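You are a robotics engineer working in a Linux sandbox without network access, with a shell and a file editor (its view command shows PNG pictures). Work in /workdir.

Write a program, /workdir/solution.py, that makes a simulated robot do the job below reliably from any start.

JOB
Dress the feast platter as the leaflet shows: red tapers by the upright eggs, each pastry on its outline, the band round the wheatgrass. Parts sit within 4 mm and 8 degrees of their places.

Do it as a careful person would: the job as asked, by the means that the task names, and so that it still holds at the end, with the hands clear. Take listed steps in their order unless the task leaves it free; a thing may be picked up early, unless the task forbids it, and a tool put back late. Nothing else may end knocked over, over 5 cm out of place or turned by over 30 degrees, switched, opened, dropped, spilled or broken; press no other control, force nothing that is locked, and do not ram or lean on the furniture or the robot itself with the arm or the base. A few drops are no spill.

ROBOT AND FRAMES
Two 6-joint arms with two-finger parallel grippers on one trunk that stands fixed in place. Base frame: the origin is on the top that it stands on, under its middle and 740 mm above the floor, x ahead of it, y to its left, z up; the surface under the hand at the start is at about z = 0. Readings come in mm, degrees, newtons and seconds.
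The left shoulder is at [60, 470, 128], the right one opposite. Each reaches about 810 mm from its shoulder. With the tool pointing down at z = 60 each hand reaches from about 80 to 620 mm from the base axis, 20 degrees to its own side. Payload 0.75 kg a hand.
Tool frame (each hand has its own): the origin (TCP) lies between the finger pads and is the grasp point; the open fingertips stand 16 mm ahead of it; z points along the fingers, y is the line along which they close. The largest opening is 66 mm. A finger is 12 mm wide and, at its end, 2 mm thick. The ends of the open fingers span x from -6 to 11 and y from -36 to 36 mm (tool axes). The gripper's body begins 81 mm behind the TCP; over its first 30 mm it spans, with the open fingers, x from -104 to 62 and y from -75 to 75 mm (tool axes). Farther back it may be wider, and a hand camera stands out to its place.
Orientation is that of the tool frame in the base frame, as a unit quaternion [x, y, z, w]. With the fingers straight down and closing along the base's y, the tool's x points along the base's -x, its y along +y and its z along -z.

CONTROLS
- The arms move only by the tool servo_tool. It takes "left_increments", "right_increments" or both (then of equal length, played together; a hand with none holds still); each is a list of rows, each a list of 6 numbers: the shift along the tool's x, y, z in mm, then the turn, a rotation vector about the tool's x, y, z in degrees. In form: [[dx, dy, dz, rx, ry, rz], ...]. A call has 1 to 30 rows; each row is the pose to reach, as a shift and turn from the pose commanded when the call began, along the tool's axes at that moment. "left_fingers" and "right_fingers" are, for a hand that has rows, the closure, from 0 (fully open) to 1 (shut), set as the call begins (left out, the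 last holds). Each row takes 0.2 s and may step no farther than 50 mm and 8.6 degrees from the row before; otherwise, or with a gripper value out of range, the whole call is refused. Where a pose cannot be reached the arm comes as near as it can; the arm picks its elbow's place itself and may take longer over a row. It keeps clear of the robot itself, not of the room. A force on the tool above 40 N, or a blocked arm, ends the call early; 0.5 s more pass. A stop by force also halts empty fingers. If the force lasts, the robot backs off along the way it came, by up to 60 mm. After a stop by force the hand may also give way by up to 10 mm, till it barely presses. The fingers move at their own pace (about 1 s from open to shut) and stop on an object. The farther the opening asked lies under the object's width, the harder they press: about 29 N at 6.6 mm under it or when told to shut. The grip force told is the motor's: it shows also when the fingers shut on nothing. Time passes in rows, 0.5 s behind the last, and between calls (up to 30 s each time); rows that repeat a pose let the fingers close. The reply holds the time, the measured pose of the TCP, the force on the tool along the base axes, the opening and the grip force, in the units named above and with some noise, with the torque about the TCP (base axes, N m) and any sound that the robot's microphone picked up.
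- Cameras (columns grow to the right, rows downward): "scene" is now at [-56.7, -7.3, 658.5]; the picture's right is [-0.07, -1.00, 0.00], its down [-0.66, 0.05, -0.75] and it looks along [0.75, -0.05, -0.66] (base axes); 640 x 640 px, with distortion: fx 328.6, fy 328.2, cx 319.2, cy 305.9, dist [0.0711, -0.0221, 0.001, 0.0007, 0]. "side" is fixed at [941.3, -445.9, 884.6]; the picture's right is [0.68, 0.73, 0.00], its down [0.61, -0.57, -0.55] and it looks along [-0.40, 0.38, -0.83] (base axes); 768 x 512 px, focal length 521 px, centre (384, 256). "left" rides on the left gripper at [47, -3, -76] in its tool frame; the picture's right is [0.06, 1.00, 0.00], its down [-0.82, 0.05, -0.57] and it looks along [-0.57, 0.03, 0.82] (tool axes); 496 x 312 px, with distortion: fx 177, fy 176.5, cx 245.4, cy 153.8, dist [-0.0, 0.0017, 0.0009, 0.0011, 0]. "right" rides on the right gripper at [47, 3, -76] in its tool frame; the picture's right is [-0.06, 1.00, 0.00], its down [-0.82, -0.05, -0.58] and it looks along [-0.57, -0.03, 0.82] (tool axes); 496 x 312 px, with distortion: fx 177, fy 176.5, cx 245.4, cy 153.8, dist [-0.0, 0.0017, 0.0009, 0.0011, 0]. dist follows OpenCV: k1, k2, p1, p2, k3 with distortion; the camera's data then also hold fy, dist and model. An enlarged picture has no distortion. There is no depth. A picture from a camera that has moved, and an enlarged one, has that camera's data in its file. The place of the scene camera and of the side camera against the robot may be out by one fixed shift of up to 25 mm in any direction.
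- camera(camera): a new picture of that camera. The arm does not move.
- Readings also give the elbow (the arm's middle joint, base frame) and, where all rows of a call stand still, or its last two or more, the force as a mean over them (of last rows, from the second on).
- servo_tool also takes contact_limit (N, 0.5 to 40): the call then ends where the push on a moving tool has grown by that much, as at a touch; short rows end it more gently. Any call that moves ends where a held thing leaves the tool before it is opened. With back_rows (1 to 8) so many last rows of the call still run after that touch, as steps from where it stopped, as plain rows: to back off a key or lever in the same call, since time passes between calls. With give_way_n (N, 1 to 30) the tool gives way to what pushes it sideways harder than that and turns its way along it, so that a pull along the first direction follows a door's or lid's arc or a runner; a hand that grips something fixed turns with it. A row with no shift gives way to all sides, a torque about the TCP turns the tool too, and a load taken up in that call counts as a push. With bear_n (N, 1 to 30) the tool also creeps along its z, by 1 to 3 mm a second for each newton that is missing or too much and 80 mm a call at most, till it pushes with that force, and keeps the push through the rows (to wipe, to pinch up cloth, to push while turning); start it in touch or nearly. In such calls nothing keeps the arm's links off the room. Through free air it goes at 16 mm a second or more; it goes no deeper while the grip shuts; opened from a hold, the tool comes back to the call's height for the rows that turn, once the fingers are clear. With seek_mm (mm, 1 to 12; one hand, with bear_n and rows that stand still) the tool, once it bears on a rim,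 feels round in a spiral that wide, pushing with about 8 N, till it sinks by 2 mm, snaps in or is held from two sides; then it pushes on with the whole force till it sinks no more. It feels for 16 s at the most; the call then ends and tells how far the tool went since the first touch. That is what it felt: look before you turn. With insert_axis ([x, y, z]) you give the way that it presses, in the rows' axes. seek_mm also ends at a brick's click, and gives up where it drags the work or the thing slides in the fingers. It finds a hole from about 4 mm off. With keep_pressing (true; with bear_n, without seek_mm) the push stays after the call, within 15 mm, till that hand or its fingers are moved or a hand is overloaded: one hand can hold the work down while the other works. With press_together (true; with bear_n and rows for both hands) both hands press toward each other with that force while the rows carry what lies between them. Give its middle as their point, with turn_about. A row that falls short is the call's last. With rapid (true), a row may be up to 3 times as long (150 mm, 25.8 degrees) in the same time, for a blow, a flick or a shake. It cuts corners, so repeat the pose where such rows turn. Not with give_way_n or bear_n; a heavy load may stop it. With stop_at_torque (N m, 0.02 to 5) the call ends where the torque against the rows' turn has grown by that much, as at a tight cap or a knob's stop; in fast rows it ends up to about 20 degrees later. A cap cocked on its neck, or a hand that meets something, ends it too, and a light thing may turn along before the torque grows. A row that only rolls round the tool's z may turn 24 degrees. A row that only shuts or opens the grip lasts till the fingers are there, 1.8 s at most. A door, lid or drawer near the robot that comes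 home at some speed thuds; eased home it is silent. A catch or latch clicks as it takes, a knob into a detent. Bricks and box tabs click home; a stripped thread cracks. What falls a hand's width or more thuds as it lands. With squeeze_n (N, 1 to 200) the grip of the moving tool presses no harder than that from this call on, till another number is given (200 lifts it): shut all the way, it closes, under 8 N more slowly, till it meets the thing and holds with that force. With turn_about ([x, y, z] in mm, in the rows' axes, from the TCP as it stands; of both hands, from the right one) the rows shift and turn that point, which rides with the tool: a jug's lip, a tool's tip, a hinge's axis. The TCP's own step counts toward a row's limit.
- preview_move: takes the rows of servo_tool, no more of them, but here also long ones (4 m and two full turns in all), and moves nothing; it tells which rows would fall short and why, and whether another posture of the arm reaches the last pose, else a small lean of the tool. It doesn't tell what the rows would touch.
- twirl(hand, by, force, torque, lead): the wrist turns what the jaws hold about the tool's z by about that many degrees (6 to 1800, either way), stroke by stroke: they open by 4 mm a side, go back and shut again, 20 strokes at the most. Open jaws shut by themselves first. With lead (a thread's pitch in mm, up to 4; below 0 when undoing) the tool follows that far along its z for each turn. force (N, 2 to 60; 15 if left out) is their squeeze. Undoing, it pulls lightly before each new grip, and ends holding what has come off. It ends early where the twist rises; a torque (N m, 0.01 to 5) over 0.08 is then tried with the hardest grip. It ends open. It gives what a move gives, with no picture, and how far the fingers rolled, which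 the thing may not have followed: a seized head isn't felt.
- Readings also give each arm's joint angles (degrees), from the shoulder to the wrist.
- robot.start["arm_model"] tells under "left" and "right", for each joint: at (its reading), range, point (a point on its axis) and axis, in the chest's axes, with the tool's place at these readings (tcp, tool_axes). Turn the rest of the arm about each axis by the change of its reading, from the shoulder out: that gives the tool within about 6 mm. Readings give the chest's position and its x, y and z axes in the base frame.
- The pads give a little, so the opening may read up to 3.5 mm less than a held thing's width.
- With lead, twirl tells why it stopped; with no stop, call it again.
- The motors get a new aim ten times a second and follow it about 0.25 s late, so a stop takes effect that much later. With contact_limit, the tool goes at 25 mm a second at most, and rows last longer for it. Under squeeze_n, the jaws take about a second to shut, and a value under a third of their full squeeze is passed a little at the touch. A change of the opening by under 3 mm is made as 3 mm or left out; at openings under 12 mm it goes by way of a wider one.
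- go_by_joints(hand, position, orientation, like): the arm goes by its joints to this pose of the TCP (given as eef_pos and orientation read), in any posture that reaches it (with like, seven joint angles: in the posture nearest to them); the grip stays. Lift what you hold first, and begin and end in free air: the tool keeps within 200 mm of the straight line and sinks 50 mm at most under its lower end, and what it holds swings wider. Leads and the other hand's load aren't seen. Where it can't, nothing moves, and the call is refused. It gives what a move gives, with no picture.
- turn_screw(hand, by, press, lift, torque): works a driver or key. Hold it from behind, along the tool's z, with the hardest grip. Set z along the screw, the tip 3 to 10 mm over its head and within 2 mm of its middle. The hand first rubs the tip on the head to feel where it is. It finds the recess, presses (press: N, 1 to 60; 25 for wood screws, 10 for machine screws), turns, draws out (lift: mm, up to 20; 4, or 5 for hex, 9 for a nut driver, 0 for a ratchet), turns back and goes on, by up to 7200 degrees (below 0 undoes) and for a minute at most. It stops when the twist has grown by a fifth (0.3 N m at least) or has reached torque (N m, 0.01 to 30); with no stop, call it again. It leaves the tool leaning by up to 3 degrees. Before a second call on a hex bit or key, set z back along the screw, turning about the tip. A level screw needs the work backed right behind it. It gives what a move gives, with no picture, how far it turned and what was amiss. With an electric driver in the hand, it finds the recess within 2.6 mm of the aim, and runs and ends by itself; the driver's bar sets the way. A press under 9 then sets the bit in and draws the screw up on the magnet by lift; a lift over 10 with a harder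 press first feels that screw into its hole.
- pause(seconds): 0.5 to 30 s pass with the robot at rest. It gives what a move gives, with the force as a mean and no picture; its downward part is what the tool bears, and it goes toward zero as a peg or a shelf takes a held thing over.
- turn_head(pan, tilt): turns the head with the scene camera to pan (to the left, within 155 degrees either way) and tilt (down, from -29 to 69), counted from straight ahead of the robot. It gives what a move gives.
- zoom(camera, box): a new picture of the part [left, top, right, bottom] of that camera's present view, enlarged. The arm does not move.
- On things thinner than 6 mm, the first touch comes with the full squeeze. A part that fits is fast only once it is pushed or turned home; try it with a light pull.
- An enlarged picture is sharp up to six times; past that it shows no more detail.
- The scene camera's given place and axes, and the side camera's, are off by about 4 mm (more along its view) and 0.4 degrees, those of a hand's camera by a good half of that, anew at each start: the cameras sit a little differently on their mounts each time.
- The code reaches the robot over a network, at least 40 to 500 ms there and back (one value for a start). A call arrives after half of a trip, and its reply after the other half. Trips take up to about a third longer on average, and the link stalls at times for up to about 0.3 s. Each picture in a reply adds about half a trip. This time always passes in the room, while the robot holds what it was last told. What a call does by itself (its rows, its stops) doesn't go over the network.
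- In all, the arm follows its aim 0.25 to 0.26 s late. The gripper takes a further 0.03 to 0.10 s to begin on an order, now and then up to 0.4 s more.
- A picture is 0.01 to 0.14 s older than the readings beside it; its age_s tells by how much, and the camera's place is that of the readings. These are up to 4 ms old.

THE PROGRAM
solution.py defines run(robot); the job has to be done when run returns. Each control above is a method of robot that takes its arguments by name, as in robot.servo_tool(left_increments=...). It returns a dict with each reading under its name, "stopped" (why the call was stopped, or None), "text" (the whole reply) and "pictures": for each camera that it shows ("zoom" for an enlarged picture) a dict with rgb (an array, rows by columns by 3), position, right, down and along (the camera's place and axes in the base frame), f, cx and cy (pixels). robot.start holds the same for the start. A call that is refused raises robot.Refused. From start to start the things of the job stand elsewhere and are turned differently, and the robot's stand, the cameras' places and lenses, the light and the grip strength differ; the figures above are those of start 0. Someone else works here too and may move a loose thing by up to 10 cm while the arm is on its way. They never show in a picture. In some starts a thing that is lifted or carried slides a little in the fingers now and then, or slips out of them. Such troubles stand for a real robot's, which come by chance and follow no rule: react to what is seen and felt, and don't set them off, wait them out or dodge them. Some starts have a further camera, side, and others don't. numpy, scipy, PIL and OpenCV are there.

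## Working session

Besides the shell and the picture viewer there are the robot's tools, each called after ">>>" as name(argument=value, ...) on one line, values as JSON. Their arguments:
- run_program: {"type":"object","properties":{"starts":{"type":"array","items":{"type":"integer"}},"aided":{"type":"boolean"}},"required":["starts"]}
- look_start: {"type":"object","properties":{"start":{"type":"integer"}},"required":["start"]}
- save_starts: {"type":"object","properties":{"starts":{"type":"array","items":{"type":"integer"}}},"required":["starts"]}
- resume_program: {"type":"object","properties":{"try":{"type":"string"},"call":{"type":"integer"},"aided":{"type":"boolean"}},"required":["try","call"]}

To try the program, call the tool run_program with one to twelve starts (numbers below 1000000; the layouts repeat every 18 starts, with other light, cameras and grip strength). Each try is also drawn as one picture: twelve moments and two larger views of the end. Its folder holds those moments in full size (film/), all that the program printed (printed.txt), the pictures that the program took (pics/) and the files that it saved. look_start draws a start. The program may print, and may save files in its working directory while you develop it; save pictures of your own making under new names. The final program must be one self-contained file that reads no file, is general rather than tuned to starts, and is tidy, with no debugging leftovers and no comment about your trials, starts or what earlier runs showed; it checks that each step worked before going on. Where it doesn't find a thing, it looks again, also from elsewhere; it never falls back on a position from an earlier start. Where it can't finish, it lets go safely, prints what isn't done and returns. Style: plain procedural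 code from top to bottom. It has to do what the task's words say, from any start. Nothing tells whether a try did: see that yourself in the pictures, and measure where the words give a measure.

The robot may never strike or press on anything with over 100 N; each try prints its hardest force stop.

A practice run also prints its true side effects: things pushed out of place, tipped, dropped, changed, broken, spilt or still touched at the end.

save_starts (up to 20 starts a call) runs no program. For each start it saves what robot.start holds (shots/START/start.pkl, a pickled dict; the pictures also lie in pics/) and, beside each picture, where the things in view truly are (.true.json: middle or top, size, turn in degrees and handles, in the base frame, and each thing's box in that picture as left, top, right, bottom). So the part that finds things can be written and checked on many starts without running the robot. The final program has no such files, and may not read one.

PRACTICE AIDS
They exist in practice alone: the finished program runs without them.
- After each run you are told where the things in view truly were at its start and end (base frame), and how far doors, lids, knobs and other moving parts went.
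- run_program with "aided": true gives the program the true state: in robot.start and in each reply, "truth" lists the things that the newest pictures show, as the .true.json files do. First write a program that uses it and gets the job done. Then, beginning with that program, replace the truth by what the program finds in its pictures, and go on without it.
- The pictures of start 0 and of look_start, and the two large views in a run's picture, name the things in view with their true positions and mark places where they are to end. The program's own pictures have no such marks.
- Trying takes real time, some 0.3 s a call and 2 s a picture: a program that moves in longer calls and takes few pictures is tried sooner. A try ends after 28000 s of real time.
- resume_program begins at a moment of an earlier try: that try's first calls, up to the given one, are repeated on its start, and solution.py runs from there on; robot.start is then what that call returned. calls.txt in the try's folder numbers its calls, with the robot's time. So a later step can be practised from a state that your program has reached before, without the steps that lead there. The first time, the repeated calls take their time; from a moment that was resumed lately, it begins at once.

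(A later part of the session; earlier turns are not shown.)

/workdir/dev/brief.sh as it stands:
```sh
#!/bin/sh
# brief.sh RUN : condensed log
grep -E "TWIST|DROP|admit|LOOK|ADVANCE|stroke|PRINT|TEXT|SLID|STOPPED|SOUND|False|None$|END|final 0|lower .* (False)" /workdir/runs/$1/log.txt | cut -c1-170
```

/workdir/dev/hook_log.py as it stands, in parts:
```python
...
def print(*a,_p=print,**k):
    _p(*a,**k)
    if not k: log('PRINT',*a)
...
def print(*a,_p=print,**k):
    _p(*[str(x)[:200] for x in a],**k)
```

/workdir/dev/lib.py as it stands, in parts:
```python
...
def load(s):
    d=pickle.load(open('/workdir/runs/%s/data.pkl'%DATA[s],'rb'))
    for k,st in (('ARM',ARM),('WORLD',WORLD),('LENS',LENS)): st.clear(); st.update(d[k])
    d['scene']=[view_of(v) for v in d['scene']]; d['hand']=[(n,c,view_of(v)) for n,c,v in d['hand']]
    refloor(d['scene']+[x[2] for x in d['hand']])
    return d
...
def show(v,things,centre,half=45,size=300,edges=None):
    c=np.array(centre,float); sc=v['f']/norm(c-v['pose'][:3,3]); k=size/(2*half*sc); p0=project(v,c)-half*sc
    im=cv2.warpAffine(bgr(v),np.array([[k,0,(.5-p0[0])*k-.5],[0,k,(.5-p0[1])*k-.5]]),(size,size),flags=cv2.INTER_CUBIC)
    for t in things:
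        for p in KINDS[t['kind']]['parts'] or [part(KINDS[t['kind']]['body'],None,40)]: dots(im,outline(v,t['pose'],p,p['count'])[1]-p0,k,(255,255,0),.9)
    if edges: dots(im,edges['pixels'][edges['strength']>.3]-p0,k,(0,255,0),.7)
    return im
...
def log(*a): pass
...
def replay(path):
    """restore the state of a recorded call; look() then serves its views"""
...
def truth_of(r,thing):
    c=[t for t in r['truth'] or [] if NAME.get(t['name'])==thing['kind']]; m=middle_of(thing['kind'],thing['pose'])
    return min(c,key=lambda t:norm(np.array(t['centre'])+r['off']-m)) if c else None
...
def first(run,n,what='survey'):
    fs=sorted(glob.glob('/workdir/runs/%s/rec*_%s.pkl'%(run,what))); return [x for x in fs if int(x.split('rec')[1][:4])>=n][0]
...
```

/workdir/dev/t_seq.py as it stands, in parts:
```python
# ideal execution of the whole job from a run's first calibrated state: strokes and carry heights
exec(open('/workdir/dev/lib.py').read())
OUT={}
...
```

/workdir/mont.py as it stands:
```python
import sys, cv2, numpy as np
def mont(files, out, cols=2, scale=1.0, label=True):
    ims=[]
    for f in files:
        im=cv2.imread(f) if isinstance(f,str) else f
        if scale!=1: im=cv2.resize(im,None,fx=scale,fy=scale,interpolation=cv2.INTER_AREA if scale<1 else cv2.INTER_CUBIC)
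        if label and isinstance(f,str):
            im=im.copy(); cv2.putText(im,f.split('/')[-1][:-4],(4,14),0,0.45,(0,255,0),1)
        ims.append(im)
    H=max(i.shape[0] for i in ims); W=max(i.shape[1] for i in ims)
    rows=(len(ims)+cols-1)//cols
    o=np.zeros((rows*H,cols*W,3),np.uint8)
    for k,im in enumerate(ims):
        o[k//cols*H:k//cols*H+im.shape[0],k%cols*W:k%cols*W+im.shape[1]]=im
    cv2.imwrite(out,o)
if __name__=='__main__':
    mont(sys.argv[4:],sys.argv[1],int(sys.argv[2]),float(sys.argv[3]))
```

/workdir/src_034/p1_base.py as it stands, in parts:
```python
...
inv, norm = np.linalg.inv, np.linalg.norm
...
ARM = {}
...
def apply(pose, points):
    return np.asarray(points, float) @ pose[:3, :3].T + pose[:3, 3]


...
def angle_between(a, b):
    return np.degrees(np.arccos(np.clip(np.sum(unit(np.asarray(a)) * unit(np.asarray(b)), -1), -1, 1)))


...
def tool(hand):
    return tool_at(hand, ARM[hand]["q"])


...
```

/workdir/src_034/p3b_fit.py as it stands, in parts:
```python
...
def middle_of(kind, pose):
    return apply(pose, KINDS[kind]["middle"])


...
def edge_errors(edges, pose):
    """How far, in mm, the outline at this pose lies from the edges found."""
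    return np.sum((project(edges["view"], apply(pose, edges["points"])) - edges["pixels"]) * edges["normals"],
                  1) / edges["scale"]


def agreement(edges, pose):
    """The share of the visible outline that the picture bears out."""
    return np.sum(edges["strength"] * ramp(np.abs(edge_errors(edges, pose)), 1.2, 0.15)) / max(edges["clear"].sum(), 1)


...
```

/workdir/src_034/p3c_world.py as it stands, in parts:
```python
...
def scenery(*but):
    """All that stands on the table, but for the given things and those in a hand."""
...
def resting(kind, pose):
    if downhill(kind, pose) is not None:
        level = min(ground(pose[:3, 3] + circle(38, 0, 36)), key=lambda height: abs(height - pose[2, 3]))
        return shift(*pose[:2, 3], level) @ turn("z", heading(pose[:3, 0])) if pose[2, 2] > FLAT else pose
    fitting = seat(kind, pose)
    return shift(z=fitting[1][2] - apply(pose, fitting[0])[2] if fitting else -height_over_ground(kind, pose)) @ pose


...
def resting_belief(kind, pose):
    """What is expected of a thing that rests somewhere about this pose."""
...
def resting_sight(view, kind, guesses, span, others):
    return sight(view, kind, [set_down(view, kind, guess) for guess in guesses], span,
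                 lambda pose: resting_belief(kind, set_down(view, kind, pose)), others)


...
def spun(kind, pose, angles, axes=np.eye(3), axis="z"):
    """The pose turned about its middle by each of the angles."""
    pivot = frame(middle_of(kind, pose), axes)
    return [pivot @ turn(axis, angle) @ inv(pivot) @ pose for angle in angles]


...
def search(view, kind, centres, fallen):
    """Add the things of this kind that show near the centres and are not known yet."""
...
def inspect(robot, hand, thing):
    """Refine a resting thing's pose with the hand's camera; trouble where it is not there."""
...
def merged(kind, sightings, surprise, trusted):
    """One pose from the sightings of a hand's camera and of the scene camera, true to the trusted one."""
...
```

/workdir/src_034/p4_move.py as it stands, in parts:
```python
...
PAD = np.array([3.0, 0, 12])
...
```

```bash
cd /workdir && sed -n 80,200p dev/hook_log.py; cat dev/lib.py; ls runs/034_start398 | head -80 | tr '\n' ' '
```

```text
    bare=lambda t:{k:v for k,v in t.items() if k not in('view','edges')}
    pickle.dump(dict(kind=kind,place=place,found=bare(r),views=[_pack(v) for v in views],truth=_S['truth'],off=_S['off'],n=-1,ARM={h:dict(ARM[h]) for h in HANDS},WORLD=dict(WORLD,things=[bare(t) for t in WORLD['things']])),open('case%04d.pkl'%_S['calls'],'wb'))
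_wrap('best_free_sight',_bf)
_wrap('forget',None,lambda t:log(' LOOK forget',t['kind'],t['pose'][:3,3]))
def print(*a,_p=print,**k):
    _p(*a,**k)
    if not k: log('PRINT',*a)
def _pl(r,p,robot,poses,**k):
    for h in poses: _MOVES.append((_S['calls'],h,_S.get('in','')=='settle',len(poses[h]),*p[h],link_angles(h,ARM[h]['sent']),ARM[h]['q'],ARM[h]['lag'].copy(),ARM[h]['held'] is not None))
_wrap('send',_pl,lambda robot,poses,**k:{h:(link_angles(h,ARM[h]['sent']),ARM[h]['q']) for h in poses})
_wrap('settle',lambda *a,**k:_S.update({'in':''}),lambda *a,**k:_S.update({'in':'settle'}))
_wrap('route',lambda r,p,h,g,o,b,load:load is not None and log('  route','None' if r is None else '%d rows top %.0f'%(len(r),max(tool_at(h,q)[2,3] for q in r))))
def _pack(v):
    v=dict(v); g=LENS[v['camera']]['gain']; v['gain']=g; v['png']=cv2.imencode('.png',np.uint8(np.clip(np.round(v.pop('image')/g),0,255)),[cv2.IMWRITE_PNG_COMPRESSION,1])[1]; return v
_VIEWS=[]
_wrap('look',lambda r,p,*a,**k:_VIEWS.append(r))
def _record(name):
    f=globals()[name]
    def g(robot,*a,**k):
        def bare(t): return {k:(_pack(v) if k=='view' else v) for k,v in t.items() if k!='edges' and (k!='view' or any(t is x for x in a))}
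        idx=lambda t:None if t is None else [i for i,x in enumerate(WORLD['things']) if x is t][0]
        d=pickle.dumps(dict(ARM={h:dict(ARM[h],held=idx(ARM[h]['held'])) for h in HANDS},WORLD=dict(WORLD,things=[bare(t) for t in WORLD['things']]),args=[('thing',idx(x)) if isinstance(x,dict) else x for x in a],off=_S['off']))
        n=len(_VIEWS); c=_S['calls']
        try: return f(robot,*a,**k)
        finally:
            pickle.dump(dict(state=d,views=[_pack(v) for v in _VIEWS[n:]],truth=_S['truth'],name=name),open('rec%04d_%s.pkl'%(c,name),'wb'))
            if name!='find_platter': _VIEWS.clear()
    globals()[name]=g
for _n in ('has_slid','inspect','survey','find_platter'): _record(_n)
_run=run
def run(robot):
    try: _run(_Robot(robot))
    except Exception: log(traceback.format_exc()); raise
    finally: log('END wall %.0f'%(time.time()-_T0),{k:round(v) for k,v in _W.items()}); pickle.dump(_MOVES,open('moves.pkl','wb')); pickle.dump(_S['truth'],open('truth.pkl','wb'))
def print(*a,_p=print,**k):
    _p(*[str(x)[:200] for x in a],**k)
import sys,pickle,time,glob,json,os; sys.path[:0]=['/workdir/dev','/workdir']
import numpy as np
SRC=''.join(open(f).read() for f in sorted(glob.glob('/workdir/src/p*.py')))
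exec(compile(SRC,'SRC','exec'))
open('/tmp/SRC.py','w').write(SRC)
from base import unpack
from mont import mont
np.set_printoptions(precision=1,suppress=True,linewidth=190)
class R: pass
DATA={0:'006_start0',1:'006_start1',**{s:'009_start%d'%s for s in (3,5,6,7,8,9,11,13,15,17)}}
def view_of(v):
    v=dict(v); v['image']=cv2.imdecode(v['png'],1).astype(np.float32)*v['gain']
    if 'arms' not in v: v['arms']=[FINGER_FACES@inv(v['tool']@np.diag([1,k,1,1])@shift(y=33)) for k in (1,-1)] if 'tool' in v else []
    return v
def refloor(views=()):
    for k,v in dict(slipped=False,lost=[],mirages=[],abandoned=[],doubt=0,home=WORLD['platter']).items(): WORLD.setdefault(k,v)
    if WORLD.get('boards'): WORLD.setdefault('edge',min(b[0,3] for b in WORLD['boards'])+230)
    D=shift(z=FLOOR-WORLD['platter'][2,3])
    if D[2,3]==0: return
    WORLD['platter']=D@WORLD['platter']; WORLD['scene']=D@WORLD['scene']
    for h in HANDS: ARM[h]['base']=D@ARM[h]['base']
    for t in WORLD.get('things',[]):
        if on_platter(t['pose']): t['pose']=D@t['pose']
    for v in list(views)+[t['view'] for t in WORLD.get('things',[]) if 'view' in t]:
        v['pose']=D@v['pose']; v['arms']=[p@inv(D) for p in v['arms']]
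        if 'tool' in v: v['tool']=D@v['tool']
def load(s):
    d=pickle.load(open('/workdir/runs/%s/data.pkl'%DATA[s],'rb'))
    for k,st in (('ARM',ARM),('WORLD',WORLD),('LENS',LENS)): st.clear(); st.update(d[k])
    d['scene']=[view_of(v) for v in d['scene']]; d['hand']=[(n,c,view_of(v)) for n,c,v in d['hand']]
    refloor(d['scene']+[x[2] for x in d['hand']])
    return d
def bgr(v,k=1): 
    im=np.uint8(np.clip(np.nan_to_num(v['image'] if isinstance(v,dict) else v),0,255))[...,::-1].copy()
    return im if k==1 else cv2.resize(im,None,fx=k,fy=k,interpolation=cv2.INTER_CUBIC)
def dots(im,px,k=1,col=(0,255,0),r=1):
    for p in np.asarray(px).reshape(-1,2):
        if np.all(np.abs(p)<5000): cv2.circle(im,tuple(np.int32((p*k-.5)*16)),int(r*16),col,-1,cv2.LINE_AA,4)
    return im
def show(v,things,centre,half=45,size=300,edges=None):
    c=np.array(centre,float); sc=v['f']/norm(c-v['pose'][:3,3]); k=size/(2*half*sc); p0=project(v,c)-half*sc
    im=cv2.warpAffine(bgr(v),np.array([[k,0,(.5-p0[0])*k-.5],[0,k,(.5-p0[1])*k-.5]]),(size,size),flags=cv2.INTER_CUBIC)
    for t in things:
        for p in KINDS[t['kind']]['parts'] or [part(KINDS[t['kind']]['body'],None,40)]: dots(im,outline(v,t['pose'],p,p['count'])[1]-p0,k,(255,255,0),.9)
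    if edges: dots(im,edges['pixels'][edges['strength']>.3]-p0,k,(0,255,0),.7)
    return im
def inview(v,c,m=20):
    p=project(v,np.array(c,float)); return np.all(p>m) and np.all(p<np.array(v['image'].shape[1::-1])-m) and apply(inv(v['pose']),c)[2]>30
def log(*a): pass
def furnish(d):
    global look
    keep=look; seq=iter([d['scene'][4],d['scene'][2],d['scene'][3]]*3); look=lambda *a,**k: next(seq)
    WORLD.update(fixed=[],things=[]); find_furniture(None); look=keep
    for h in HANDS: ARM[h]['held']=None
NAME={'wheatgrass pot':'pot','red band':'band','feast egg':'egg','saffron pakhlava':'pakhlava','red taper':'red taper','yellow taper':'yellow taper'}
def replay(path):
    """restore the state of a recorded call; look() then serves its views"""
    global look
    r=pickle.load(open(path,'rb')); d=pickle.loads(r['state'])
    ARM.clear(); ARM.update(d['ARM']); WORLD.clear(); WORLD.update(d['WORLD'])
    for t in WORLD['things']:
        if 'view' in t: t['view']=view_of(t['view'])
    for h in HANDS:
        if ARM[h]['held'] is not None: ARM[h]['held']=WORLD['things'][ARM[h]['held']]
    r['args']=[WORLD['things'][a[1]] if isinstance(a,tuple) else a for a in d['args']]; r['off']=d['off']
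    r['views']=[view_of(v) for v in r['views']]; refloor(r['views'])
    def look(robot,camera,points=None):
        c=[v for v in r['views'] if v['camera']==camera]
        if points is None or len(c)==1: return c[0]
        m=np.mean(points,0); return min(c,key=lambda v:norm(project(v,m)-np.array(v['image'].shape[1::-1])/2))
    return r
def truth_of(r,thing):
    c=[t for t in r['truth'] or [] if NAME.get(t['name'])==thing['kind']]; m=middle_of(thing['kind'],thing['pose'])
    return min(c,key=lambda t:norm(np.array(t['centre'])+r['off']-m)) if c else None
def table_edge(): return WORLD['edge']
def first(run,n,what='survey'):
    fs=sorted(glob.glob('/workdir/runs/%s/rec*_%s.pkl'%(run,what))); return [x for x in fs if int(x.split('rec')[1][:4])>=n][0]
def pointing_down(position, yaw=0.0, lean=0.0, azimuth=0.0):
    return (frame(position) @ turn("z", azimuth) @ turn("y", -np.asarray(lean)) @ turn("z", np.subtract(yaw, azimuth)) @ turn("y", 180))
calls.txt case0114.pkl case0578.pkl case0889.pkl film film.png log.txt moves.pkl pics printed.txt rec0010_find_platter.pkl rec0010_survey.pkl rec0035_find_platter.pkl rec0036_find_platter.pkl rec0036_survey.pkl rec0061_find_platter.pkl rec0062_find_platter.pkl rec0062_survey.pkl rec0065_inspect.pkl rec0072_has_slid.pkl rec0075_find_platter.pkl rec0076_has_slid.pkl rec0080_has_slid.pkl rec0082_has_slid.pkl rec0086_find_platter.pkl rec0086_survey.pkl rec0089_inspect.pkl rec0105_find_platter.pkl rec0114_find_platter.pkl rec0114_survey.pkl rec0120_inspect.pkl rec0128_has_slid.pkl rec0131_find_platter.pkl rec0132_has_slid.pkl rec0140_has_slid.pkl rec0142_has_slid.pkl rec0146_find_platter.pkl rec0146_survey.pkl rec0150_inspect.pkl rec0157_has_slid.pkl rec0160_find_platter.pkl rec0161_has_slid.pkl rec0167_has_slid.pkl rec0169_has_slid.pkl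 rec0173_find_platter.pkl rec0173_survey.pkl rec0177_inspect.pkl rec0183_has_slid.pkl rec0187_find_platter.pkl rec0188_has_slid.pkl rec0196_has_slid.pkl rec0200_has_slid.pkl rec0205_find_platter.pkl rec0205_survey.pkl rec0208_inspect.pkl rec0214_has_slid.pkl rec0217_find_platter.pkl rec0218_has_slid.pkl rec0222_has_slid.pkl rec0224_has_slid.pkl rec0228_find_platter.pkl rec0228_survey.pkl rec0232_find_platter.pkl rec0245_find_platter.pkl rec0248_find_platter.pkl rec0254_find_platter.pkl rec0258_find_platter.pkl rec0267_find_platter.pkl rec0273_find_platter.pkl rec0273_survey.pkl rec0276_inspect.pkl rec0282_has_slid.pkl rec0285_find_platter.pkl rec0286_has_slid.pkl rec0295_has_slid.pkl rec0297_has_slid.pkl rec0301_find_platter.pkl rec0301_survey.pkl rec0304_inspect.pkl rec0310_has_slid.pkl 
```

```bash
cd /workdir && sed -n 230,270p runs/034_start398/log.txt | sed -E 's/ +/ /g' | cut -c1-220; cat > /tmp/a.py <<'E'
exec(open('/workdir/dev/lib.py').read())
ims=[]
for n,w in ((416,'inspect'),(447,'inspect'),(455,'has_slid'),(462,'has_slid')):
    p=first('034_start398',n,w); r=replay(p); print(p)
    t=r['args'][1] if w=='inspect' else ARM['right']['held']
    tr=truth_of(r,t); print(tr, t['pose'][:3,2], r['off'])
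    for v in r['views'][:1]+[t['view']] if w=='inspect' else r['views']:
        ims.append(show(v,[t],middle_of('egg',t['pose']) if w=='inspect' else apply(tool('right'),PAD),60,400))
while len(ims)%4: ims.append(ims[0]*0)
cv2.imwrite('/tmp/o.png',np.vstack([np.hstack(ims[i:i+4]) for i in range(0,len(ims),4)]))
E
python3 /tmp/a.py
```

```text
 416/170 729s ADVANCE ('egg',) doubt 0.3
 416/170 729s plan egg [ 668.2 -265. 26.2] lean 30 29 open 66 55 final 0 [ 508.2 -377.1 35.3]
 418/171 737s inspect change [-0.4 -1.3 0.6 -0.6 0.8 -0.1] err [-0.5 0.2 1.1] tilt 104/101
 418/171 737s plan egg [ 669.1 -266.3 26.5] lean 31 34 open 61 55 final 0 [ 490.4 -351.1 35.3]
 420/171 741s settle [ 0.3 -1. -0.2] n 0 F [-2.9 -0.9 2.7]
 426/171 748s settle [ 0.7 -0.7 1.8] n 5 F [9. 2.7 1.9]
 427/171 751s fingers {'right': (0.0, 39.5, 6.1)}
 430/173 753s held r0.74/1.0 s0.89/0.5 gap 39.5 moved [-0.1 0.4 0.6] [ 0.1 -0. 0.1] err [-0.6 0.6 1. ] tilt 104/101
 430/173 753s plan egg [ 669.1 -265.9 46.4] lean 31 34 open None 55 final 0 [ 490.4 -351.1 35.3]
 430/173 753s route 21 rows top 78
 434/176 759s held r0.76/1.0 s0.78/0.7 gap 39.5 moved [-0.3 -0.1 0.8] [-0. 0.1 -0.2] err [-0.5 0.6 0.5] tilt 101/98
 435/176 761s settle [ 0.1 0.3 -1.1] n 0 F [2. 1.3 3.3]
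 436/177 761s held r0.73/1.0 gap 39.5 moved [0. 0. 0.] [0. 0. 0.] err [-0.5 0.2 1.1] tilt 101/98
 436/177 761s lower 16 True [ 0.1 0.3 -1.1] 0.1 deg
 437/177 762s settle [ 0.2 0.2 -1.4] n 0 F [1.5 0.2 2.4]
 438/178 762s held r0.56/1.0 r0.59/1.0 r0.59/1.0 gap 39.5 moved [0. 0. 0.] [0. 0. 0.] err [-0.2 0.2 0.9] tilt 101/98
 438/178 762s lower 3 True [ 0.2 0.2 -1.4] 0.2 deg
 439/178 765s fingers {'right': (55.0, 54.6, 0.1)}
 447/184 771s survey missing {} | pot 0.6/0 red 0.8/1 red 0.6/0 red 0.8/1 yel 1.1/2 yel 0.8/1 yel 0.3/0 egg 0.2/0 ban 1.2/0
 447/184 771s ADVANCE ('egg',) doubt 0.6
 447/184 771s plan egg [ 490.2 -348.4 34.9] lean 47 55 open 66 61 final 1 [396.7 -83.4 7. ]
 449/185 778s inspect change [ -7.2 0.5 49.1 173.8 1.1 26.2] err [-1. -1.9 1.1] tilt 97/101
 449/185 778s plan egg [ 496.1 -299.2 33.5] lean 47 50 open 61 61 final 1 [396.7 -83.4 7. ]
 451/185 787s settle [-0.6 -0.7 -0. ] n 0 F [-0.2 -0.8 2.2]
 455/185 791s settle [0. 0.3 0.7] n 3 F [-5. -0.9 -1.2]
 456/185 795s fingers {'right': (0.0, 39.5, 5.8)}
 459/187 797s held SLID r0.53/0.8 s0.41/0.7 r0.69/0.8 r0.67/0.8 s0.60/0.7 gap 39.5 moved [-0.4 -0.3 1.3] [-0.2 10.9 0.4] err [-0.3 -0.9 1.1] tilt 86/101
 459/187 797s plan egg [ 496.9 -298. 52.2] lean 47 39 open None 61 final 1 [396.7 -83.4 7. ]
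 459/187 797s route 37 rows top 77
 464/190 806s held SLID r0.58/0.7 s0.46/0.4 r0.73/0.7 r0.75/0.7 s0.88/0.4 gap 39.5 moved [ 1.7 0.2 -1.5] [-0. 3.5 -0.1] err [ 0.5 -0.3 3.7] tilt 3/171
 465/190 808s settle [0.1 0.4 0.6] n 0 F [-6.1 -5. 1. ]
 466/191 808s held r0.75/0.7 gap 39.5 moved [ 0. -0. 0.] [ 0. -0. -0.] err [ 0.2 -0.1 3.6] tilt 0/173
 466/191 808s lower 16 True [0.1 0.4 0.6] 0.1 deg
 467/191 810s settle [ 0.3 -0. -0.2] n 0 F [1.2 0.5 2.9]
 468/192 810s held r0.88/0.5 gap 39.5 moved [0. 0. 0.] [ 0. -0. 0.] err [ 0.3 -0.5 3.7] tilt 0/173
 468/192 810s lower 3 True [ 0.3 -0. -0.2] 0.1 deg
 469/192 812s fingers {'right': (61.0, 60.5, 0.0)}
 473/194 819s survey missing {} | pot 0.6/0 red 0.8/1 red 0.6/0 red 0.8/1 yel 1.1/2 yel 0.8/1 yel 0.3/0 egg 0.5/4 egg 0.2/0 ban 1.2/0
 473/194 819s ADVANCE ('egg',) doubt 0.0
 477/195 834s settle [ 0.4 1. -0. ] n 0 F [ 0.9 -0.7 2.6]
 477/195 834s settle [0.6 0. 0.5] n 0 F [1.2 0.6 3.9]
/workdir/runs/034_start398/rec0417_inspect.pkl
{'name': 'feast egg', 'centre': [709.0, -260.0, 19.0], 'size': [42.0, 42.0, 53.0], 'yaw': 87.0, 'tilt': 101, 'foot_top_z': [-15.0, 53.0]} [ 1.   0.1 -0.2] [-13.4  -2.9   0. ]
/workdir/runs/034_start398/rec0448_inspect.pkl
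{'name': 'feast egg', 'centre': [509.0, -321.0, 29.0], 'size': [42.0, 42.0, 53.0], 'yaw': 160.0, 'tilt': 101, 'foot_top_z': [-5.0, 63.0]} [ 0.1  1.  -0.2] [-13.4  -2.9   0. ]
/workdir/runs/034_start398/rec0457_has_slid.pkl
{'name': 'feast egg', 'centre': [509.0, -321.0, 53.0], 'size': [42.0, 42.0, 53.0], 'yaw': 160.0, 'tilt': 101, 'foot_top_z': [19.0, 88.0]} [-0.1 -1.  -0.1] [-13.4  -2.9   0. ]
/workdir/runs/034_start398/rec0462_has_slid.pkl
{'name': 'feast egg', 'centre': [410.0, -79.0, 60.0], 'size': [42.0, 42.0, 53.0], 'yaw': -38.0, 'tilt': 171, 'foot_top_z': [31.0, 90.0]} [-0.  0.  1.] [-13.4  -2.9   0. ]
```

View /tmp/o.png

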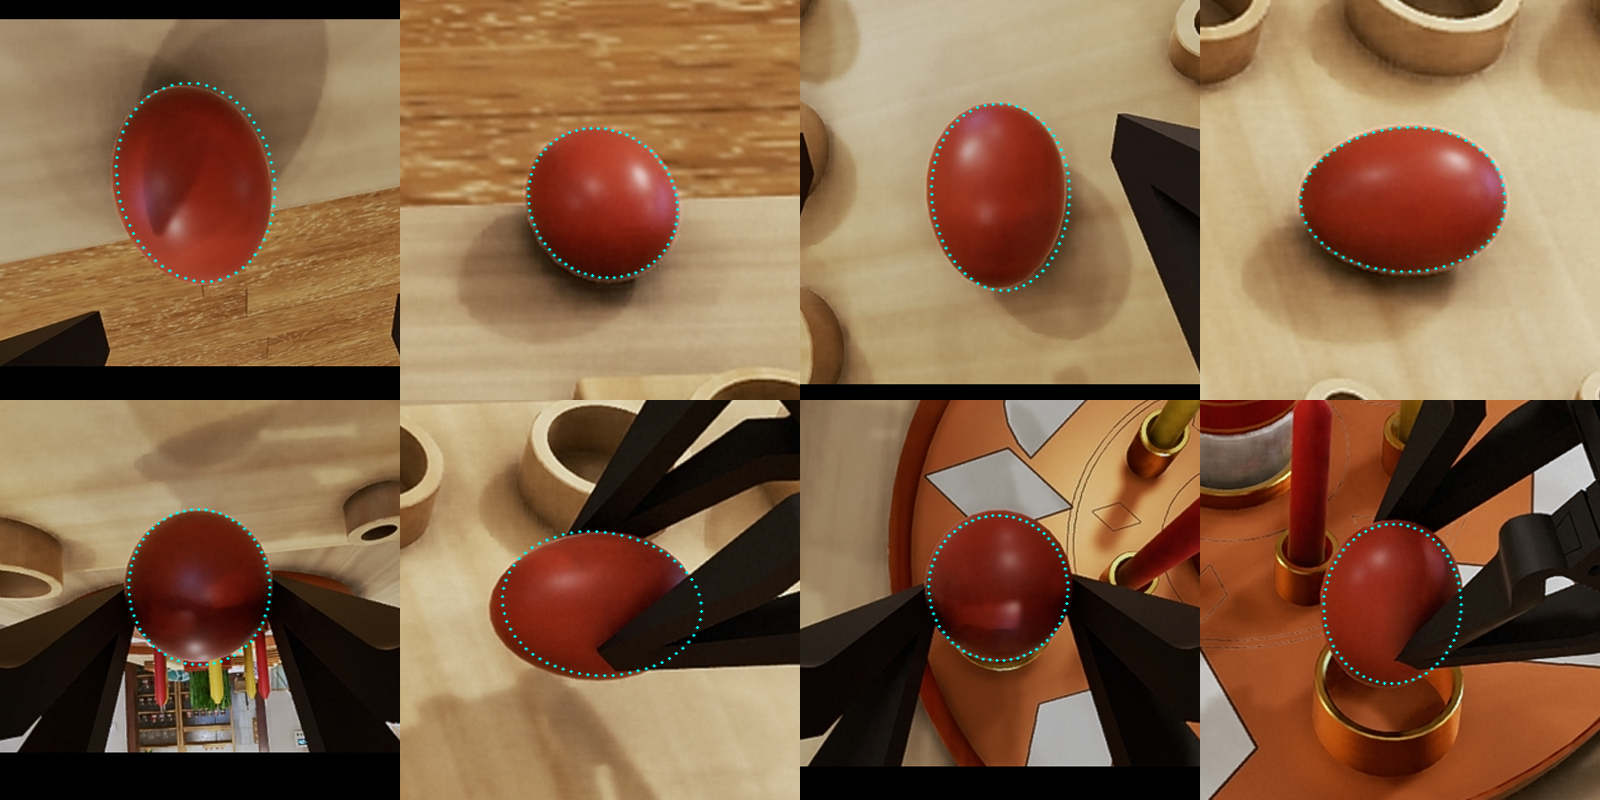

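```bash
cd /workdir && cat > dev/t_ends.py <<'E'
# which end of a lying egg is which: margins over all recorded inspections
exec(open('/workdir/dev/lib.py').read())
import re
def listing():
    out=[]
    for d in sorted(glob.glob('/workdir/runs/0[123]*_start*')):
        if d.split('/')[-1][:3] not in('019','025','031','033','034'): continue
        L=open(d+'/log.txt').read().split('\n')
        for a,b in zip(L,L[1:]):
            if 'plan egg' in a and 'inspect change' in b:
                n=int(b[:4]); m=re.search(r'tilt (\d+)/(\w+)',b); ch=np.array(b.split('[')[1].split(']')[0].split(),float)
                out.append((d.split('/')[-1],n-1,m and m.groups(),norm(ch[3:])))
    return out
if __name__=='__main__':
    o=listing(); pickle.dump(o,open('/tmp/eggs.pkl','wb')); print(len(o))
    for x in o:
        if x[3]>25: print(x)
    print(sum(1 for x in o if x[2] and int(x[2][0])>60))
E
python3 dev/t_ends.py
```

```text
215
('019_start9', 321, ('1', '0'), np.float64(102.69084671965656))
('019_start9', 382, ('0', '0'), np.float64(161.2809660189323))
('025_start369', 417, ('2', '0'), np.float64(102.02382074790181))
('031_start1020', 393, ('104', '101'), np.float64(173.57736027489298))
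('031_start1028', 315, ('1', '0'), np.float64(103.56051371058373))
('031_start1084', 428, ('80', '79'), np.float64(28.14551474036316))
('031_start377', 397, ('0', '0'), np.float64(159.94924194881327))
('033_start378', 446, ('1', '0'), np.float64(83.87884119371225))
('033_start389', 1399, ('91', '101'), np.float64(175.2349280252085))
('033_start389', 1435, ('172', '180'), np.float64(124.17189698156342))
('034_start398', 448, ('97', '101'), np.float64(175.7671471009301))
('034_start405', 441, ('1', '0'), np.float64(104.26053903562939))
64
```

```bash
cd /workdir && cat > /tmp/e2.py <<'E'
exec(open('/workdir/dev/lib.py').read())
o=pickle.load(open('/tmp/eggs.pkl','rb'))
def scatter(edges,pose):
    e=edge_errors(edges,pose); w=edges['strength'].copy(); A=np.c_[np.ones(len(e)),edges['normals']]
    r=e-np.median(e[w>.3])
    for _ in range(4):
        t=w/(1+(r/0.5)**2)**2
        c=np.linalg.solve(A.T@(A*t[:,None])+np.eye(3)*.1,A.T@(t*e)); r=e-A@c
    return np.sum(w*np.minimum(np.abs(r),0.8))/max(w.sum(),1)
part_=int(sys.argv[1]); out=[]
for run,n,tl,ch in o[part_::2]:
    try: r=replay('/workdir/runs/%s/rec%04d_inspect.pkl'%(run,n))
    except Exception as e: print(run,n,'x',e); continue
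    h,t=r['args']; far_view=t['view']; others=scenery(t)
    try: inspect(None,h,t)
    except Trouble: print(run,n,'trouble'); continue
    p=t['pose']; res=[]
    flipped=spun('egg',p,[180])[0] if abs(p[2,2])<.7 else spun('egg',p,[180],np.eye(3),'x')[0]
    for g in (p,flipped):
        g=resting('egg',g)
        s=[resting_sight(v,'egg',[g],9,others) for v in (r['views'][0],far_view)]
        m=merged('egg',s,resting_belief('egg',g),h)
        res.append([x['agreement'] for x in s]+[scatter(x['edges'],m) for x in s]+[angle_between(m[:3,2],[0,0,1])])
    res=np.array(res); out.append((run,n,tl,res))
pickle.dump(out,open('/tmp/e2_%d.pkl'%part_,'wb'))
E
(OMP_NUM_THREADS=1 python3 /tmp/e2.py 0 & OMP_NUM_THREADS=1 python3 /tmp/e2.py 1; wait) 2>&1 | tail; cat > /tmp/e3.py <<'E'
import pickle,numpy as np
np.set_printoptions(precision=2,suppress=True,linewidth=200)
o=sorted(pickle.load(open('/tmp/e2_0.pkl','rb'))+pickle.load(open('/tmp/e2_1.pkl','rb')),key=lambda x:x[:2])
for run,n,tl,r in o:
    if r[0,4]>40: print(run,n,tl,'dA %.2f'%(r[0,:2].sum()-r[1,:2].sum()),'sc',r[0,2:4],r[1,2:4],'d %.3f'%(r[1,2:4].sum()-r[0,2:4].sum()),'tilt',r[:,4].round())
u=np.array([r for *_,r in o if r[0,4]<40]); print(len(u),np.percentile(u[:,1,2:4].sum(1)-u[:,0,2:4].sum(1),[0,2,5,10,25,50,75]))
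E
python3 /tmp/e3.py
```

```text
019_start12 370 ('104', '101') dA 0.85 sc [0.06 0.08] [0.15 0.43] d 0.434 tilt [104. 100.]
019_start12 393 ('102', '101') dA 0.38 sc [0.1  0.07] [0.33 0.53] d 0.695 tilt [102. 102.]
019_start2 422 ('103', '101') dA 0.72 sc [0.12 0.13] [0.18 0.31] d 0.242 tilt [104.  99.]
019_start2 445 ('106', '101') dA 0.61 sc [0.3  0.27] [0.3 0.4] d 0.134 tilt [106. 103.]
019_start2 466 ('103', '101') dA 0.55 sc [0.27 0.23] [0.35 0.33] d 0.182 tilt [104. 100.]
019_start2 491 ('104', '101') dA 0.56 sc [0.29 0.25] [0.31 0.56] d 0.339 tilt [104.  99.]
019_start2 524 ('101', '101') dA 0.15 sc [0.1  0.11] [0.3  0.26] d 0.345 tilt [102.  98.]
019_start2 546 ('102', '101') dA 0.38 sc [0.11 0.14] [0.3  0.26] d 0.318 tilt [102.  99.]
019_start5 402 ('103', '101') dA 0.78 sc [0.1  0.12] [0.14 0.46] d 0.384 tilt [104.  98.]
019_start5 429 ('102', '101') dA 0.51 sc [0.11 0.09] [0.36 0.41] d 0.569 tilt [102. 100.]
019_start9 412 ('105', '101') dA 0.77 sc [0.11 0.14] [0.14 0.3 ] d 0.190 tilt [105. 102.]
019_start9 430 ('105', '101') dA 0.80 sc [0.12 0.13] [0.13 0.3 ] d 0.176 tilt [105. 102.]
019_start9 466 ('100', '101') dA 0.30 sc [0.1  0.14] [0.18 0.22] d 0.164 tilt [100.  94.]
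025_start360 412 ('104', '101') dA 0.89 sc [0.09 0.11] [0.13 0.46] d 0.395 tilt [104.  99.]
025_start360 443 ('101', '101') dA 0.52 sc [0.11 0.09] [0.18 0.2 ] d 0.176 tilt [101.  95.]
025_start367 400 ('105', '101') dA 0.80 sc [0.1 0.1] [0.13 0.2 ] d 0.131 tilt [105. 101.]
025_start367 433 ('102', '101') dA 0.58 sc [0.08 0.08] [0.34 0.43] d 0.617 tilt [102. 102.]
025_start369 508 ('105', '101') dA 0.78 sc [0.13 0.19] [0.13 0.45] d 0.266 tilt [105. 102.]
025_start369 539 ('99', '101') dA 0.47 sc [0.12 0.24] [0.18 0.22] d 0.049 tilt [98. 93.]
025_start371 364 ('105', '101') dA 0.83 sc [0.12 0.17] [0.17 0.5 ] d 0.384 tilt [105. 101.]
025_start371 397 ('103', '101') dA 0.56 sc [0.11 0.08] [0.27 0.41] d 0.492 tilt [103. 102.]
025_start371 449 ('105', '101') dA 0.80 sc [0.14 0.12] [0.15 0.23] d 0.110 tilt [105. 102.]
025_start371 482 ('100', '101') dA 0.35 sc [0.08 0.2 ] [0.14 0.56] d 0.422 tilt [100.  92.]
031_start1008 397 ('104', '101') dA 0.77 sc [0.09 0.12] [0.14 0.37] d 0.292 tilt [104. 100.]
031_start1008 422 ('101', '101') dA 0.57 sc [0.12 0.1 ] [0.23 0.28] d 0.293 tilt [101.  95.]
031_start1020 393 ('104', '101') dA 0.81 sc [0.08 0.09] [0.14 0.46] d 0.426 tilt [104. 100.]
031_start1020 429 ('102', '101') dA 0.52 sc [0.1  0.06] [0.35 0.45] d 0.637 tilt [102. 100.]
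031_start1028 410 ('105', '101') dA 0.82 sc [0.12 0.1 ] [0.12 0.46] d 0.359 tilt [105. 101.]
031_start1028 440 ('99', '101') dA -0.07 sc [0.1  0.11] [0.23 0.39] d 0.416 tilt [99. 90.]
031_start1084 428 ('80', '79') dA 0.35 sc [0.07 0.09] [0.18 0.42] d 0.446 tilt [80. 94.]
031_start1085 379 ('104', '101') dA 0.84 sc [0.1  0.15] [0.15 0.53] d 0.430 tilt [104. 100.]
031_start1085 412 ('102', '101') dA 0.52 sc [0.11 0.1 ] [0.36 0.48] d 0.626 tilt [102. 100.]
033_start378 423 ('104', '101') dA 0.88 sc [0.1 0.1] [0.16 0.44] d 0.395 tilt [104. 101.]
033_start378 542 ('104', '101') dA 1.05 sc [0.1  0.11] [0.14 0.47] d 0.401 tilt [105. 101.]
033_start378 571 ('98', '101') dA 0.08 sc [0.11 0.11] [0.19 0.39] d 0.363 tilt [98. 90.]
033_start379 173 ('100', '101') dA 0.43 sc [0.06 0.13] [0.14 0.57] d 0.517 tilt [100.  90.]
033_start381 451 ('103', '101') dA 0.66 sc [0.16 0.15] [0.15 0.22] d 0.059 tilt [103. 101.]
033_start381 483 ('100', '101') dA 0.16 sc [0.13 0.14] [0.24 0.45] d 0.422 tilt [100.  89.]
033_start384 102 ('99', '101') dA 0.44 sc [0.2  0.16] [0.36 0.2 ] d 0.203 tilt [98. 99.]
033_start384 135 ('99', '101') dA 0.45 sc [0.24 0.13] [0.33 0.18] d 0.134 tilt [97. 98.]
033_start384 167 ('100', '101') dA 0.45 sc [0.17 0.18] [0.37 0.26] d 0.282 tilt [ 99. 100.]
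033_start384 199 ('99', '101') dA 0.40 sc [0.18 0.19] [0.36 0.27] d 0.256 tilt [99. 99.]
033_start384 233 ('100', '101') dA 0.42 sc [0.19 0.17] [0.36 0.21] d 0.202 tilt [98. 99.]
033_start384 270 ('100', '101') dA 0.48 sc [0.07 0.17] [0.18 0.25] d 0.198 tilt [100.  90.]
033_start385 667 ('101', '101') dA 0.66 sc [0.23 0.21] [0.22 0.59] d 0.369 tilt [102.  96.]
033_start385 705 ('101', '101') dA 0.58 sc [0.15 0.14] [0.3  0.65] d 0.654 tilt [101. 100.]
033_start389 1227 ('104', '101') dA 0.71 sc [0.07 0.13] [0.14 0.56] d 0.500 tilt [104. 101.]
033_start389 1326 ('105', '101') dA 0.76 sc [0.11 0.12] [0.16 0.21] d 0.148 tilt [105. 102.]
033_start389 1399 ('91', '101') dA -0.01 sc [0.13 0.35] [0.14 0.44] d 0.098 tilt [89. 92.]
033_start389 1435 ('172', '180') dA 0.14 sc [0.04 0.06] [0.07 0.12] d 0.085 tilt [171.   7.]
033_start389 1467 ('100', '101') dA 0.42 sc [0.1  0.19] [0.21 0.25] d 0.168 tilt [99. 92.]
033_start389 1527 ('102', '101') dA 0.50 sc [0.14 0.09] [0.31 0.44] d 0.520 tilt [102. 101.]
033_start393 106 ('83', '81') dA 0.53 sc [0.17 0.14] [0.41 0.26] d 0.358 tilt [83. 90.]
034_start396 387 ('105', '101') dA 0.84 sc [0.11 0.14] [0.13 0.38] d 0.260 tilt [105. 101.]
034_start396 419 ('102', '101') dA 0.13 sc [0.12 0.12] [0.33 0.63] d 0.717 tilt [102.  98.]
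034_start398 417 ('104', '101') dA 0.85 sc [0.08 0.08] [0.15 0.43] d 0.427 tilt [104.  99.]
034_start398 448 ('97', '101') dA -0.11 sc [0.35 0.41] [0.09 0.11] d -0.568 tilt [94. 99.]
034_start403 306 ('104', '101') dA 0.81 sc [0.1  0.11] [0.14 0.25] d 0.189 tilt [105. 101.]
034_start405 360 ('105', '101') dA 0.80 sc [0.1  0.13] [0.17 0.39] d 0.334 tilt [105. 101.]
034_start405 394 ('99', '101') dA 0.06 sc [0.09 0.15] [0.19 0.5 ] d 0.447 tilt [98. 89.]
034_start407 330 ('105', '101') dA 1.11 sc [0.09 0.14] [0.15 0.44] d 0.357 tilt [105. 100.]
034_start407 415 ('105', '101') dA 0.91 sc [0.13 0.1 ] [0.17 0.25] d 0.191 tilt [105. 102.]
034_start407 444 ('102', '101') dA 0.57 sc [0.11 0.08] [0.28 0.38] d 0.476 tilt [102. 102.]
034_start407 474 ('101', '101') dA 0.34 sc [0.14 0.09] [0.35 0.48] d 0.601 tilt [100.  99.]
151 [-0.03  0.02  0.03  0.07  0.11  0.16  0.22]
```

```bash
cd /workdir && sh dev/brief.sh 034_start412 | awk '$1+0>1700' | sed -E 's/ +/ /g' | cut -c1-150 | grep -v "LOOK hunt\|LOOK result" | head -120
```

```text
1705/842 4112s ADVANCE ('pakhlava',) doubt 0.3
1715/845 4142s DROP pakhlava [502.4 119.7 37.2] row 14 21
1717/845 4147s PRINT Trouble: the pakhlava slipped out
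1717/845 4147s LOOK forget pakhlava [502. 118.6 37.5]
1740/855 4194s LOOK fit [507.2 106.5 23.3] a 0.62 w 6 tilt 16 h 0.3 err [ 0.8 0.6 -2.7] tilt 16/16
1755/870 4194s ADVANCE ('pakhlava',) doubt 1.3
1786/887 4289s ADVANCE ('pakhlava',) doubt 0.0
1800/889 4336s stroke -60 got -58.1 centre [-1.1 1.1] [(147, 0), (283, 0)]
1810/891 4362s stroke -31 got -28.7 centre [-1.2 -2.7] [(128, 0), (272, 0)]
1819/893 4378s stroke -33 got -31.4 centre [-0.6 2.7] [(124, 0), (260, 0)]
1833/905 4391s ADVANCE ('pakhlava',) doubt 0.3
1844/907 4432s stroke 40 got 37.6 centre [2.4 2.9] [(84, 0), (228, 0)]
1859/919 4447s ADVANCE ('pakhlava',) doubt 0.6
1894/939 4494s ADVANCE ('pakhlava',) doubt 0.9
1937/965 4544s ADVANCE ('pakhlava',) doubt 1.2
1978/991 4609s ADVANCE ('pakhlava',) doubt 1.5
2023/1017 4680s ADVANCE ('pakhlava',) doubt 1.8
2069/1043 4750s ADVANCE ('pakhlava',) doubt 2.1
2103/1059 4822s ADVANCE ('pakhlava',) doubt 0.0
2115/1061 4865s stroke -50 got -47.1 centre [ 1. -3.6] [(146, 0), (266, 0)]
2127/1063 4896s stroke -53 got -50.7 centre [-1. -0.5] [(139, 0), (283, 0)]
2141/1074 4910s ADVANCE ('pakhlava',) doubt 0.3
2150/1076 4948s stroke 60 got 57.5 centre [0.2 3.9] [(88, 0), (208, 0)]
2165/1078 4982s stroke 31 got 29.3 centre [-1.8 -0.4] [(82, 7), (226, 0)]
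2177/1080 5006s stroke 33 got 32.0 centre [ 1. -1.1] [(95, 0), (239, 0)]
2191/1091 5021s ADVANCE ('pakhlava',) doubt 0.6
2226/1110 5069s ADVANCE ('pakhlava',) doubt 0.9
2235/1112 5110s stroke -60 got -58.3 centre [-0.2 -0.1] [(143, 0), (279, 0)]
2246/1114 5148s stroke -62 got -59.9 centre [-0.3 -1.4] [(149, 0), (269, 0)]
2266/1132 5159s ADVANCE ('pakhlava',) doubt 1.2
2275/1134 5216s stroke 60 got 57.3 centre [2.3 2.7] [(89, 0), (209, 0)]
2287/1136 5248s stroke 31 got 29.4 centre [-3.2 0.4] [(82, 7), (226, 0)]
2299/1138 5278s stroke 33 got 30.5 centre [2.3 0.6] [(95, 0), (247, 0)]
2319/1156 5290s ADVANCE ('pakhlava',) doubt 1.5
2329/1157 5339s PRINT Trouble: the left hand did not get to its place
2352/1175 5352s ADVANCE ('pakhlava',) doubt 2.5
2392/1201 5421s ADVANCE ('pakhlava',) doubt 2.8
2402/1203 5486s stroke -60 got -58.3 centre [-0.5 -2.6] [(142, 0), (278, 0)]
2413/1205 5520s stroke -62 got -59.2 centre [-0.1 -2.2] [(148, 0), (292, 14)]
2433/1223 5532s ADVANCE ('pakhlava',) doubt 3.1
2442/1225 5593s stroke 60 got 57.0 centre [2.5 3.7] [(89, 0), (209, 0)]
2453/1227 5623s stroke 32 got 28.2 centre [-4. 2.1] [(81, 7), (217, 0)]
2462/1229 5639s stroke 35 got 32.7 centre [ 3.3 -1.4] [(94, 0), (246, 0)]
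2482/1247 5650s ADVANCE ('pakhlava',) doubt 3.4
2521/1273 5719s ADVANCE ('pakhlava',) doubt 3.7
2536/1275 5789s stroke -60 got -57.9 centre [-1.7 -4.9] [(142, 0), (286, 0)]
2547/1277 5827s stroke -62 got -60.7 centre [-0.6 2.3] [(148, 0), (268, 0)]
2567/1295 5838s ADVANCE ('pakhlava',) doubt 4.0
2577/1297 5897s stroke 60 got 57.4 centre [1.6 1.1] [(88, 0), (232, 0)]
2590/1299 5926s stroke 31 got 29.1 centre [-2.4 1. ] [(81, 7), (225, 0)]
2601/1301 5950s stroke 33 got 32.9 centre [-0.2 -1.5] [(102, 0), (238, 0)]
2621/1319 5962s ADVANCE ('pakhlava',) doubt 4.3
2660/1345 6027s ADVANCE ('pakhlava',) doubt 4.6
2670/1347 6089s stroke -60 got -58.3 centre [ 1.6 -1.3] [(143, 0), (279, 0)]
2681/1349 6127s stroke -62 got -59.4 centre [1.5 0.6] [(149, 0), (269, 0)]
2701/1367 6138s ADVANCE ('pakhlava',) doubt 4.9
2746/1393 6210s ADVANCE ('pakhlava',) doubt 5.2
2755/1394 6259s STOPPED stopped in row 4 (left hand): the held thing left the tool; the commanded pose is now the measured one
2755/1394 6259s PRINT Trouble: a move was stopped: stopped in row 4 (left hand): the held thing left the tool; the commanded pose is now the measured 
2755/1394 6259s LOOK forget pakhlava [698.9 282.6 25.6]
2772/1402 6287s LOOK fit [698.6 283.1 10.7] a 0.77 w 4 tilt 0 h 0.3 err [ 1.3 -0.9 -3.3] tilt 0/0
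2787/1417 6287s ADVANCE ('pakhlava',) doubt 6.2
2787/1417 6287s plan pakhlava [698.6 283.1 0.5] lean 30 30 open 47.2 53.2 final 0 [525. 325. 10.]
2789/1418 6344s plan pakhlava [698.7 283.1 0.1] lean 30 30 open 47.2 53.2 final 0 [525. 325. 10.]
2798/1420 6355s plan pakhlava [697.7 283.5 20.5] lean 30 29 open None 47.2 final 0 [420. 295. 10.]
2834/1443 6384s ADVANCE ('pakhlava',) doubt 6.5
2865/1458 6456s ADVANCE ('pakhlava',) doubt 0.0
2875/1460 6496s stroke 60 got 57.1 centre [1.2 1. ] [(90, 0), (210, 0)]
2886/1462 6532s stroke 31 got 29.1 centre [-3.7 1.5] [(83, 7), (227, 0)]
2894/1463 6553s PRINT Trouble: a hand did not get to the platter's rim
2920/1481 6577s ADVANCE ('pakhlava',) doubt 1.0
2955/1498 6648s ADVANCE ('shekerbura',) doubt 0.0
2981/1506 6698s lower 1.5 False [ 1.4 -2.8 8.8] 1.1 deg
2989/1510 6705s held SLID l0.53/1.0 l0.72/1.0 l0.82/1.0 gap 35.3 moved [-0.4 0.2 -2.2] [ 2.7 12.2 -1.5] 
2989/1510 6705s lower 9 False [1.9 0.4 3.6] 13.0 deg
3016/1527 6728s ADVANCE ('shekerbura',) doubt 0.3
3038/1535 6770s lower 1.5 False [ 0.2 -2.1 3.4] 1.1 deg
3042/1538 6772s held SLID l0.43/1.0 s0.45/0.9 l0.61/1.0 l0.61/1.0 s0.75/0.9 gap 35.6 moved [ 0.7 -0.7 0.1] [ -1.6 -14.6 0.7] 
3042/1538 6772s lower 9 False [ 2.3 -0.3 14.7] 15.0 deg
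3042/1538 6772s plan shekerbura [512.6 86.5 28.7] lean 4 17 open None 55 final 0 [511.5 217.4 10. ]
3046/1541 6776s held SLID l0.39/1.0 s0.37/1.0 l0.52/1.0 l0.50/1.0 s0.69/1.0 gap 35.6 moved [-1. -0.6 -4.5] [-1.5 1.4 0. ] 
3068/1555 6793s ADVANCE ('shekerbura',) doubt 0.6
3110/1571 6854s ADVANCE ('shekerbura',) doubt 0.0
3125/1573 6898s stroke -30 got -27.9 centre [ 1.8 -5.7] [(112, 7), (256, 0)]
3139/1575 6935s stroke -32 got -30.9 centre [-1.4 0.9] [(116, 14), (268, 0)]
3152/1586 6948s ADVANCE ('shekerbura',) doubt 0.3
3163/1588 6987s stroke 40 got 37.0 centre [1.5 5.4] [(85, 14), (237, 0)]
3177/1599 7002s ADVANCE ('shekerbura',) doubt 0.6
3190/1602 7036s held SLID l0.41/1.0 s0.36/0.8 l0.46/1.0 l0.50/1.0 s0.61/0.7 gap 37.1 moved [-3.3 0.6 -1.1] [ 1.4 0.5 11.7] 
3194/1605 7039s held SLID l0.54/1.0 s0.52/0.8 l0.63/1.0 l0.77/1.0 s0.78/0.8 gap 37.1 moved [ 5. 0.6 -4.4] [ 1. -8.2 0.8] 
3194/1605 7039s lower 9 False [-2.7 2.2 17.7] 8.3 deg
3194/1605 7039s plan shekerbura [555.4 85.7 31.7] lean 14 10 open None 55 final 0 [418.5 297.6 10. ]
3218/1621 7063s ADVANCE ('shekerbura',) doubt 0.9
3265/1646 7127s ADVANCE ('shekerbura',) doubt 1.2
3279/1649 7179s held SLID l0.45/1.0 s0.31/0.5 l0.50/1.0 l0.72/1.0 s0.74/0.7 gap 34.9 moved [ 7.7 0.4 -7. ] [ -1. -12.1 0.7] 
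3283/1652 7184s held SLID l0.64/1.0 s0.38/0.8 l0.64/1.0 l0.64/1.0 s0.75/0.8 gap 34.9 moved [ 0.4 -0.5 -2. ] [-0.3 1.3 -0.2] 
3315/1672 7204s ADVANCE ('shekerbura',) doubt 1.5
3337/1680 7265s held SLID l0.37/1.0 l0.54/1.0 l0.67/1.0 gap 35.3 moved [-5.2 0. -5.8] [ 1.5 -18.3 1.3] 
3337/1680 7265s lower 1.5 False [ 6.8 -2.9 5.4] 18.9 deg
3337/1680 7265s plan shekerbura [565. 80.6 11.9] lean 16 5 open None 55 final 0 [512.6 218.5 10. ]
3341/1683 7271s held SLID l0.69/1.0 s0.30/0.7 l0.72/1.0 l0.72/1.0 s0.66/0.7 gap 35.3 moved [ 1.2 0.2 -2.5] [-1. 2.6 -0.9] 
3371/1703 7289s ADVANCE ('shekerbura',) doubt 1.8
3392/1711 7350s held SLID l0.39/1.0 l0.63/1.0 l0.86/1.0 gap 34.6 moved [-0.8 -0.3 -4.8] [-4.1 17.6 -1.4] 
3392/1711 7350s lower 1.5 False [ 1.9 -1.4 6.5] 18.6 deg
3392/1711 7350s plan shekerbura [560.1 82.1 13. ] lean 16 3 open None 49 final 0 [510. 223. 10.]
3422/1734 7373s ADVANCE ('pakhlava',) doubt 2.1
3437/1736 7435s stroke 30 got 26.8 centre [-1.8 -2.7] [(90, 0), (210, 0)]
3457/1754 7446s ADVANCE ('pakhlava',) doubt 2.4
3477/1761 7502s held SLID l0.17/0.7 l0.39/0.7 l0.47/0.7 gap 34.9 moved [-1. 0. 1.5] [-0.9 15. -1. ] 
3477/1761 7502s lower 9 False [ 0. 0.8 -0.2] 14.1 deg
3490/1766 7515s lower 1.5 False [-3.5 -6.8 3.2] 1.0 deg
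3494/1769 7517s held SLID l0.26/0.5 s0.34/0.6 l0.51/0.5 l0.25/0.6 s0.52/0.7 gap 33.5 moved [3.7 0. 0.3] [-0.2 4.4 3.3] 
3522/1789 7534s ADVANCE ('shekerbura',) doubt 2.7
3564/1814 7612s ADVANCE ('shekerbura',) doubt 3.0
3574/1816 7669s stroke -35 got -32.9 centre [ 1.3 -3.7] [(117, 7), (261, 7)]
3588/1818 7706s stroke -37 got -35.7 centre [-0.2 0.3] [(116, 14), (268, 0)]
3607/1835 7718s ADVANCE ('shekerbura',) doubt 3.3
3607/1835 7718s plan shekerbura [628.8 25.8 12. ] lean 42 30 open 49 55 final 0 [417.4 293.5 10. ]
3609/1836 7756s plan shekerbura [626.4 24.5 14.8] lean 43 25 open 55 55 final 0 [417.4 293.5 10. ]
3623/1838 7774s plan shekerbura [628. 23.4 41.5] lean 43 25 open None 55 final 0 [419.2 297.9 10. ]
```

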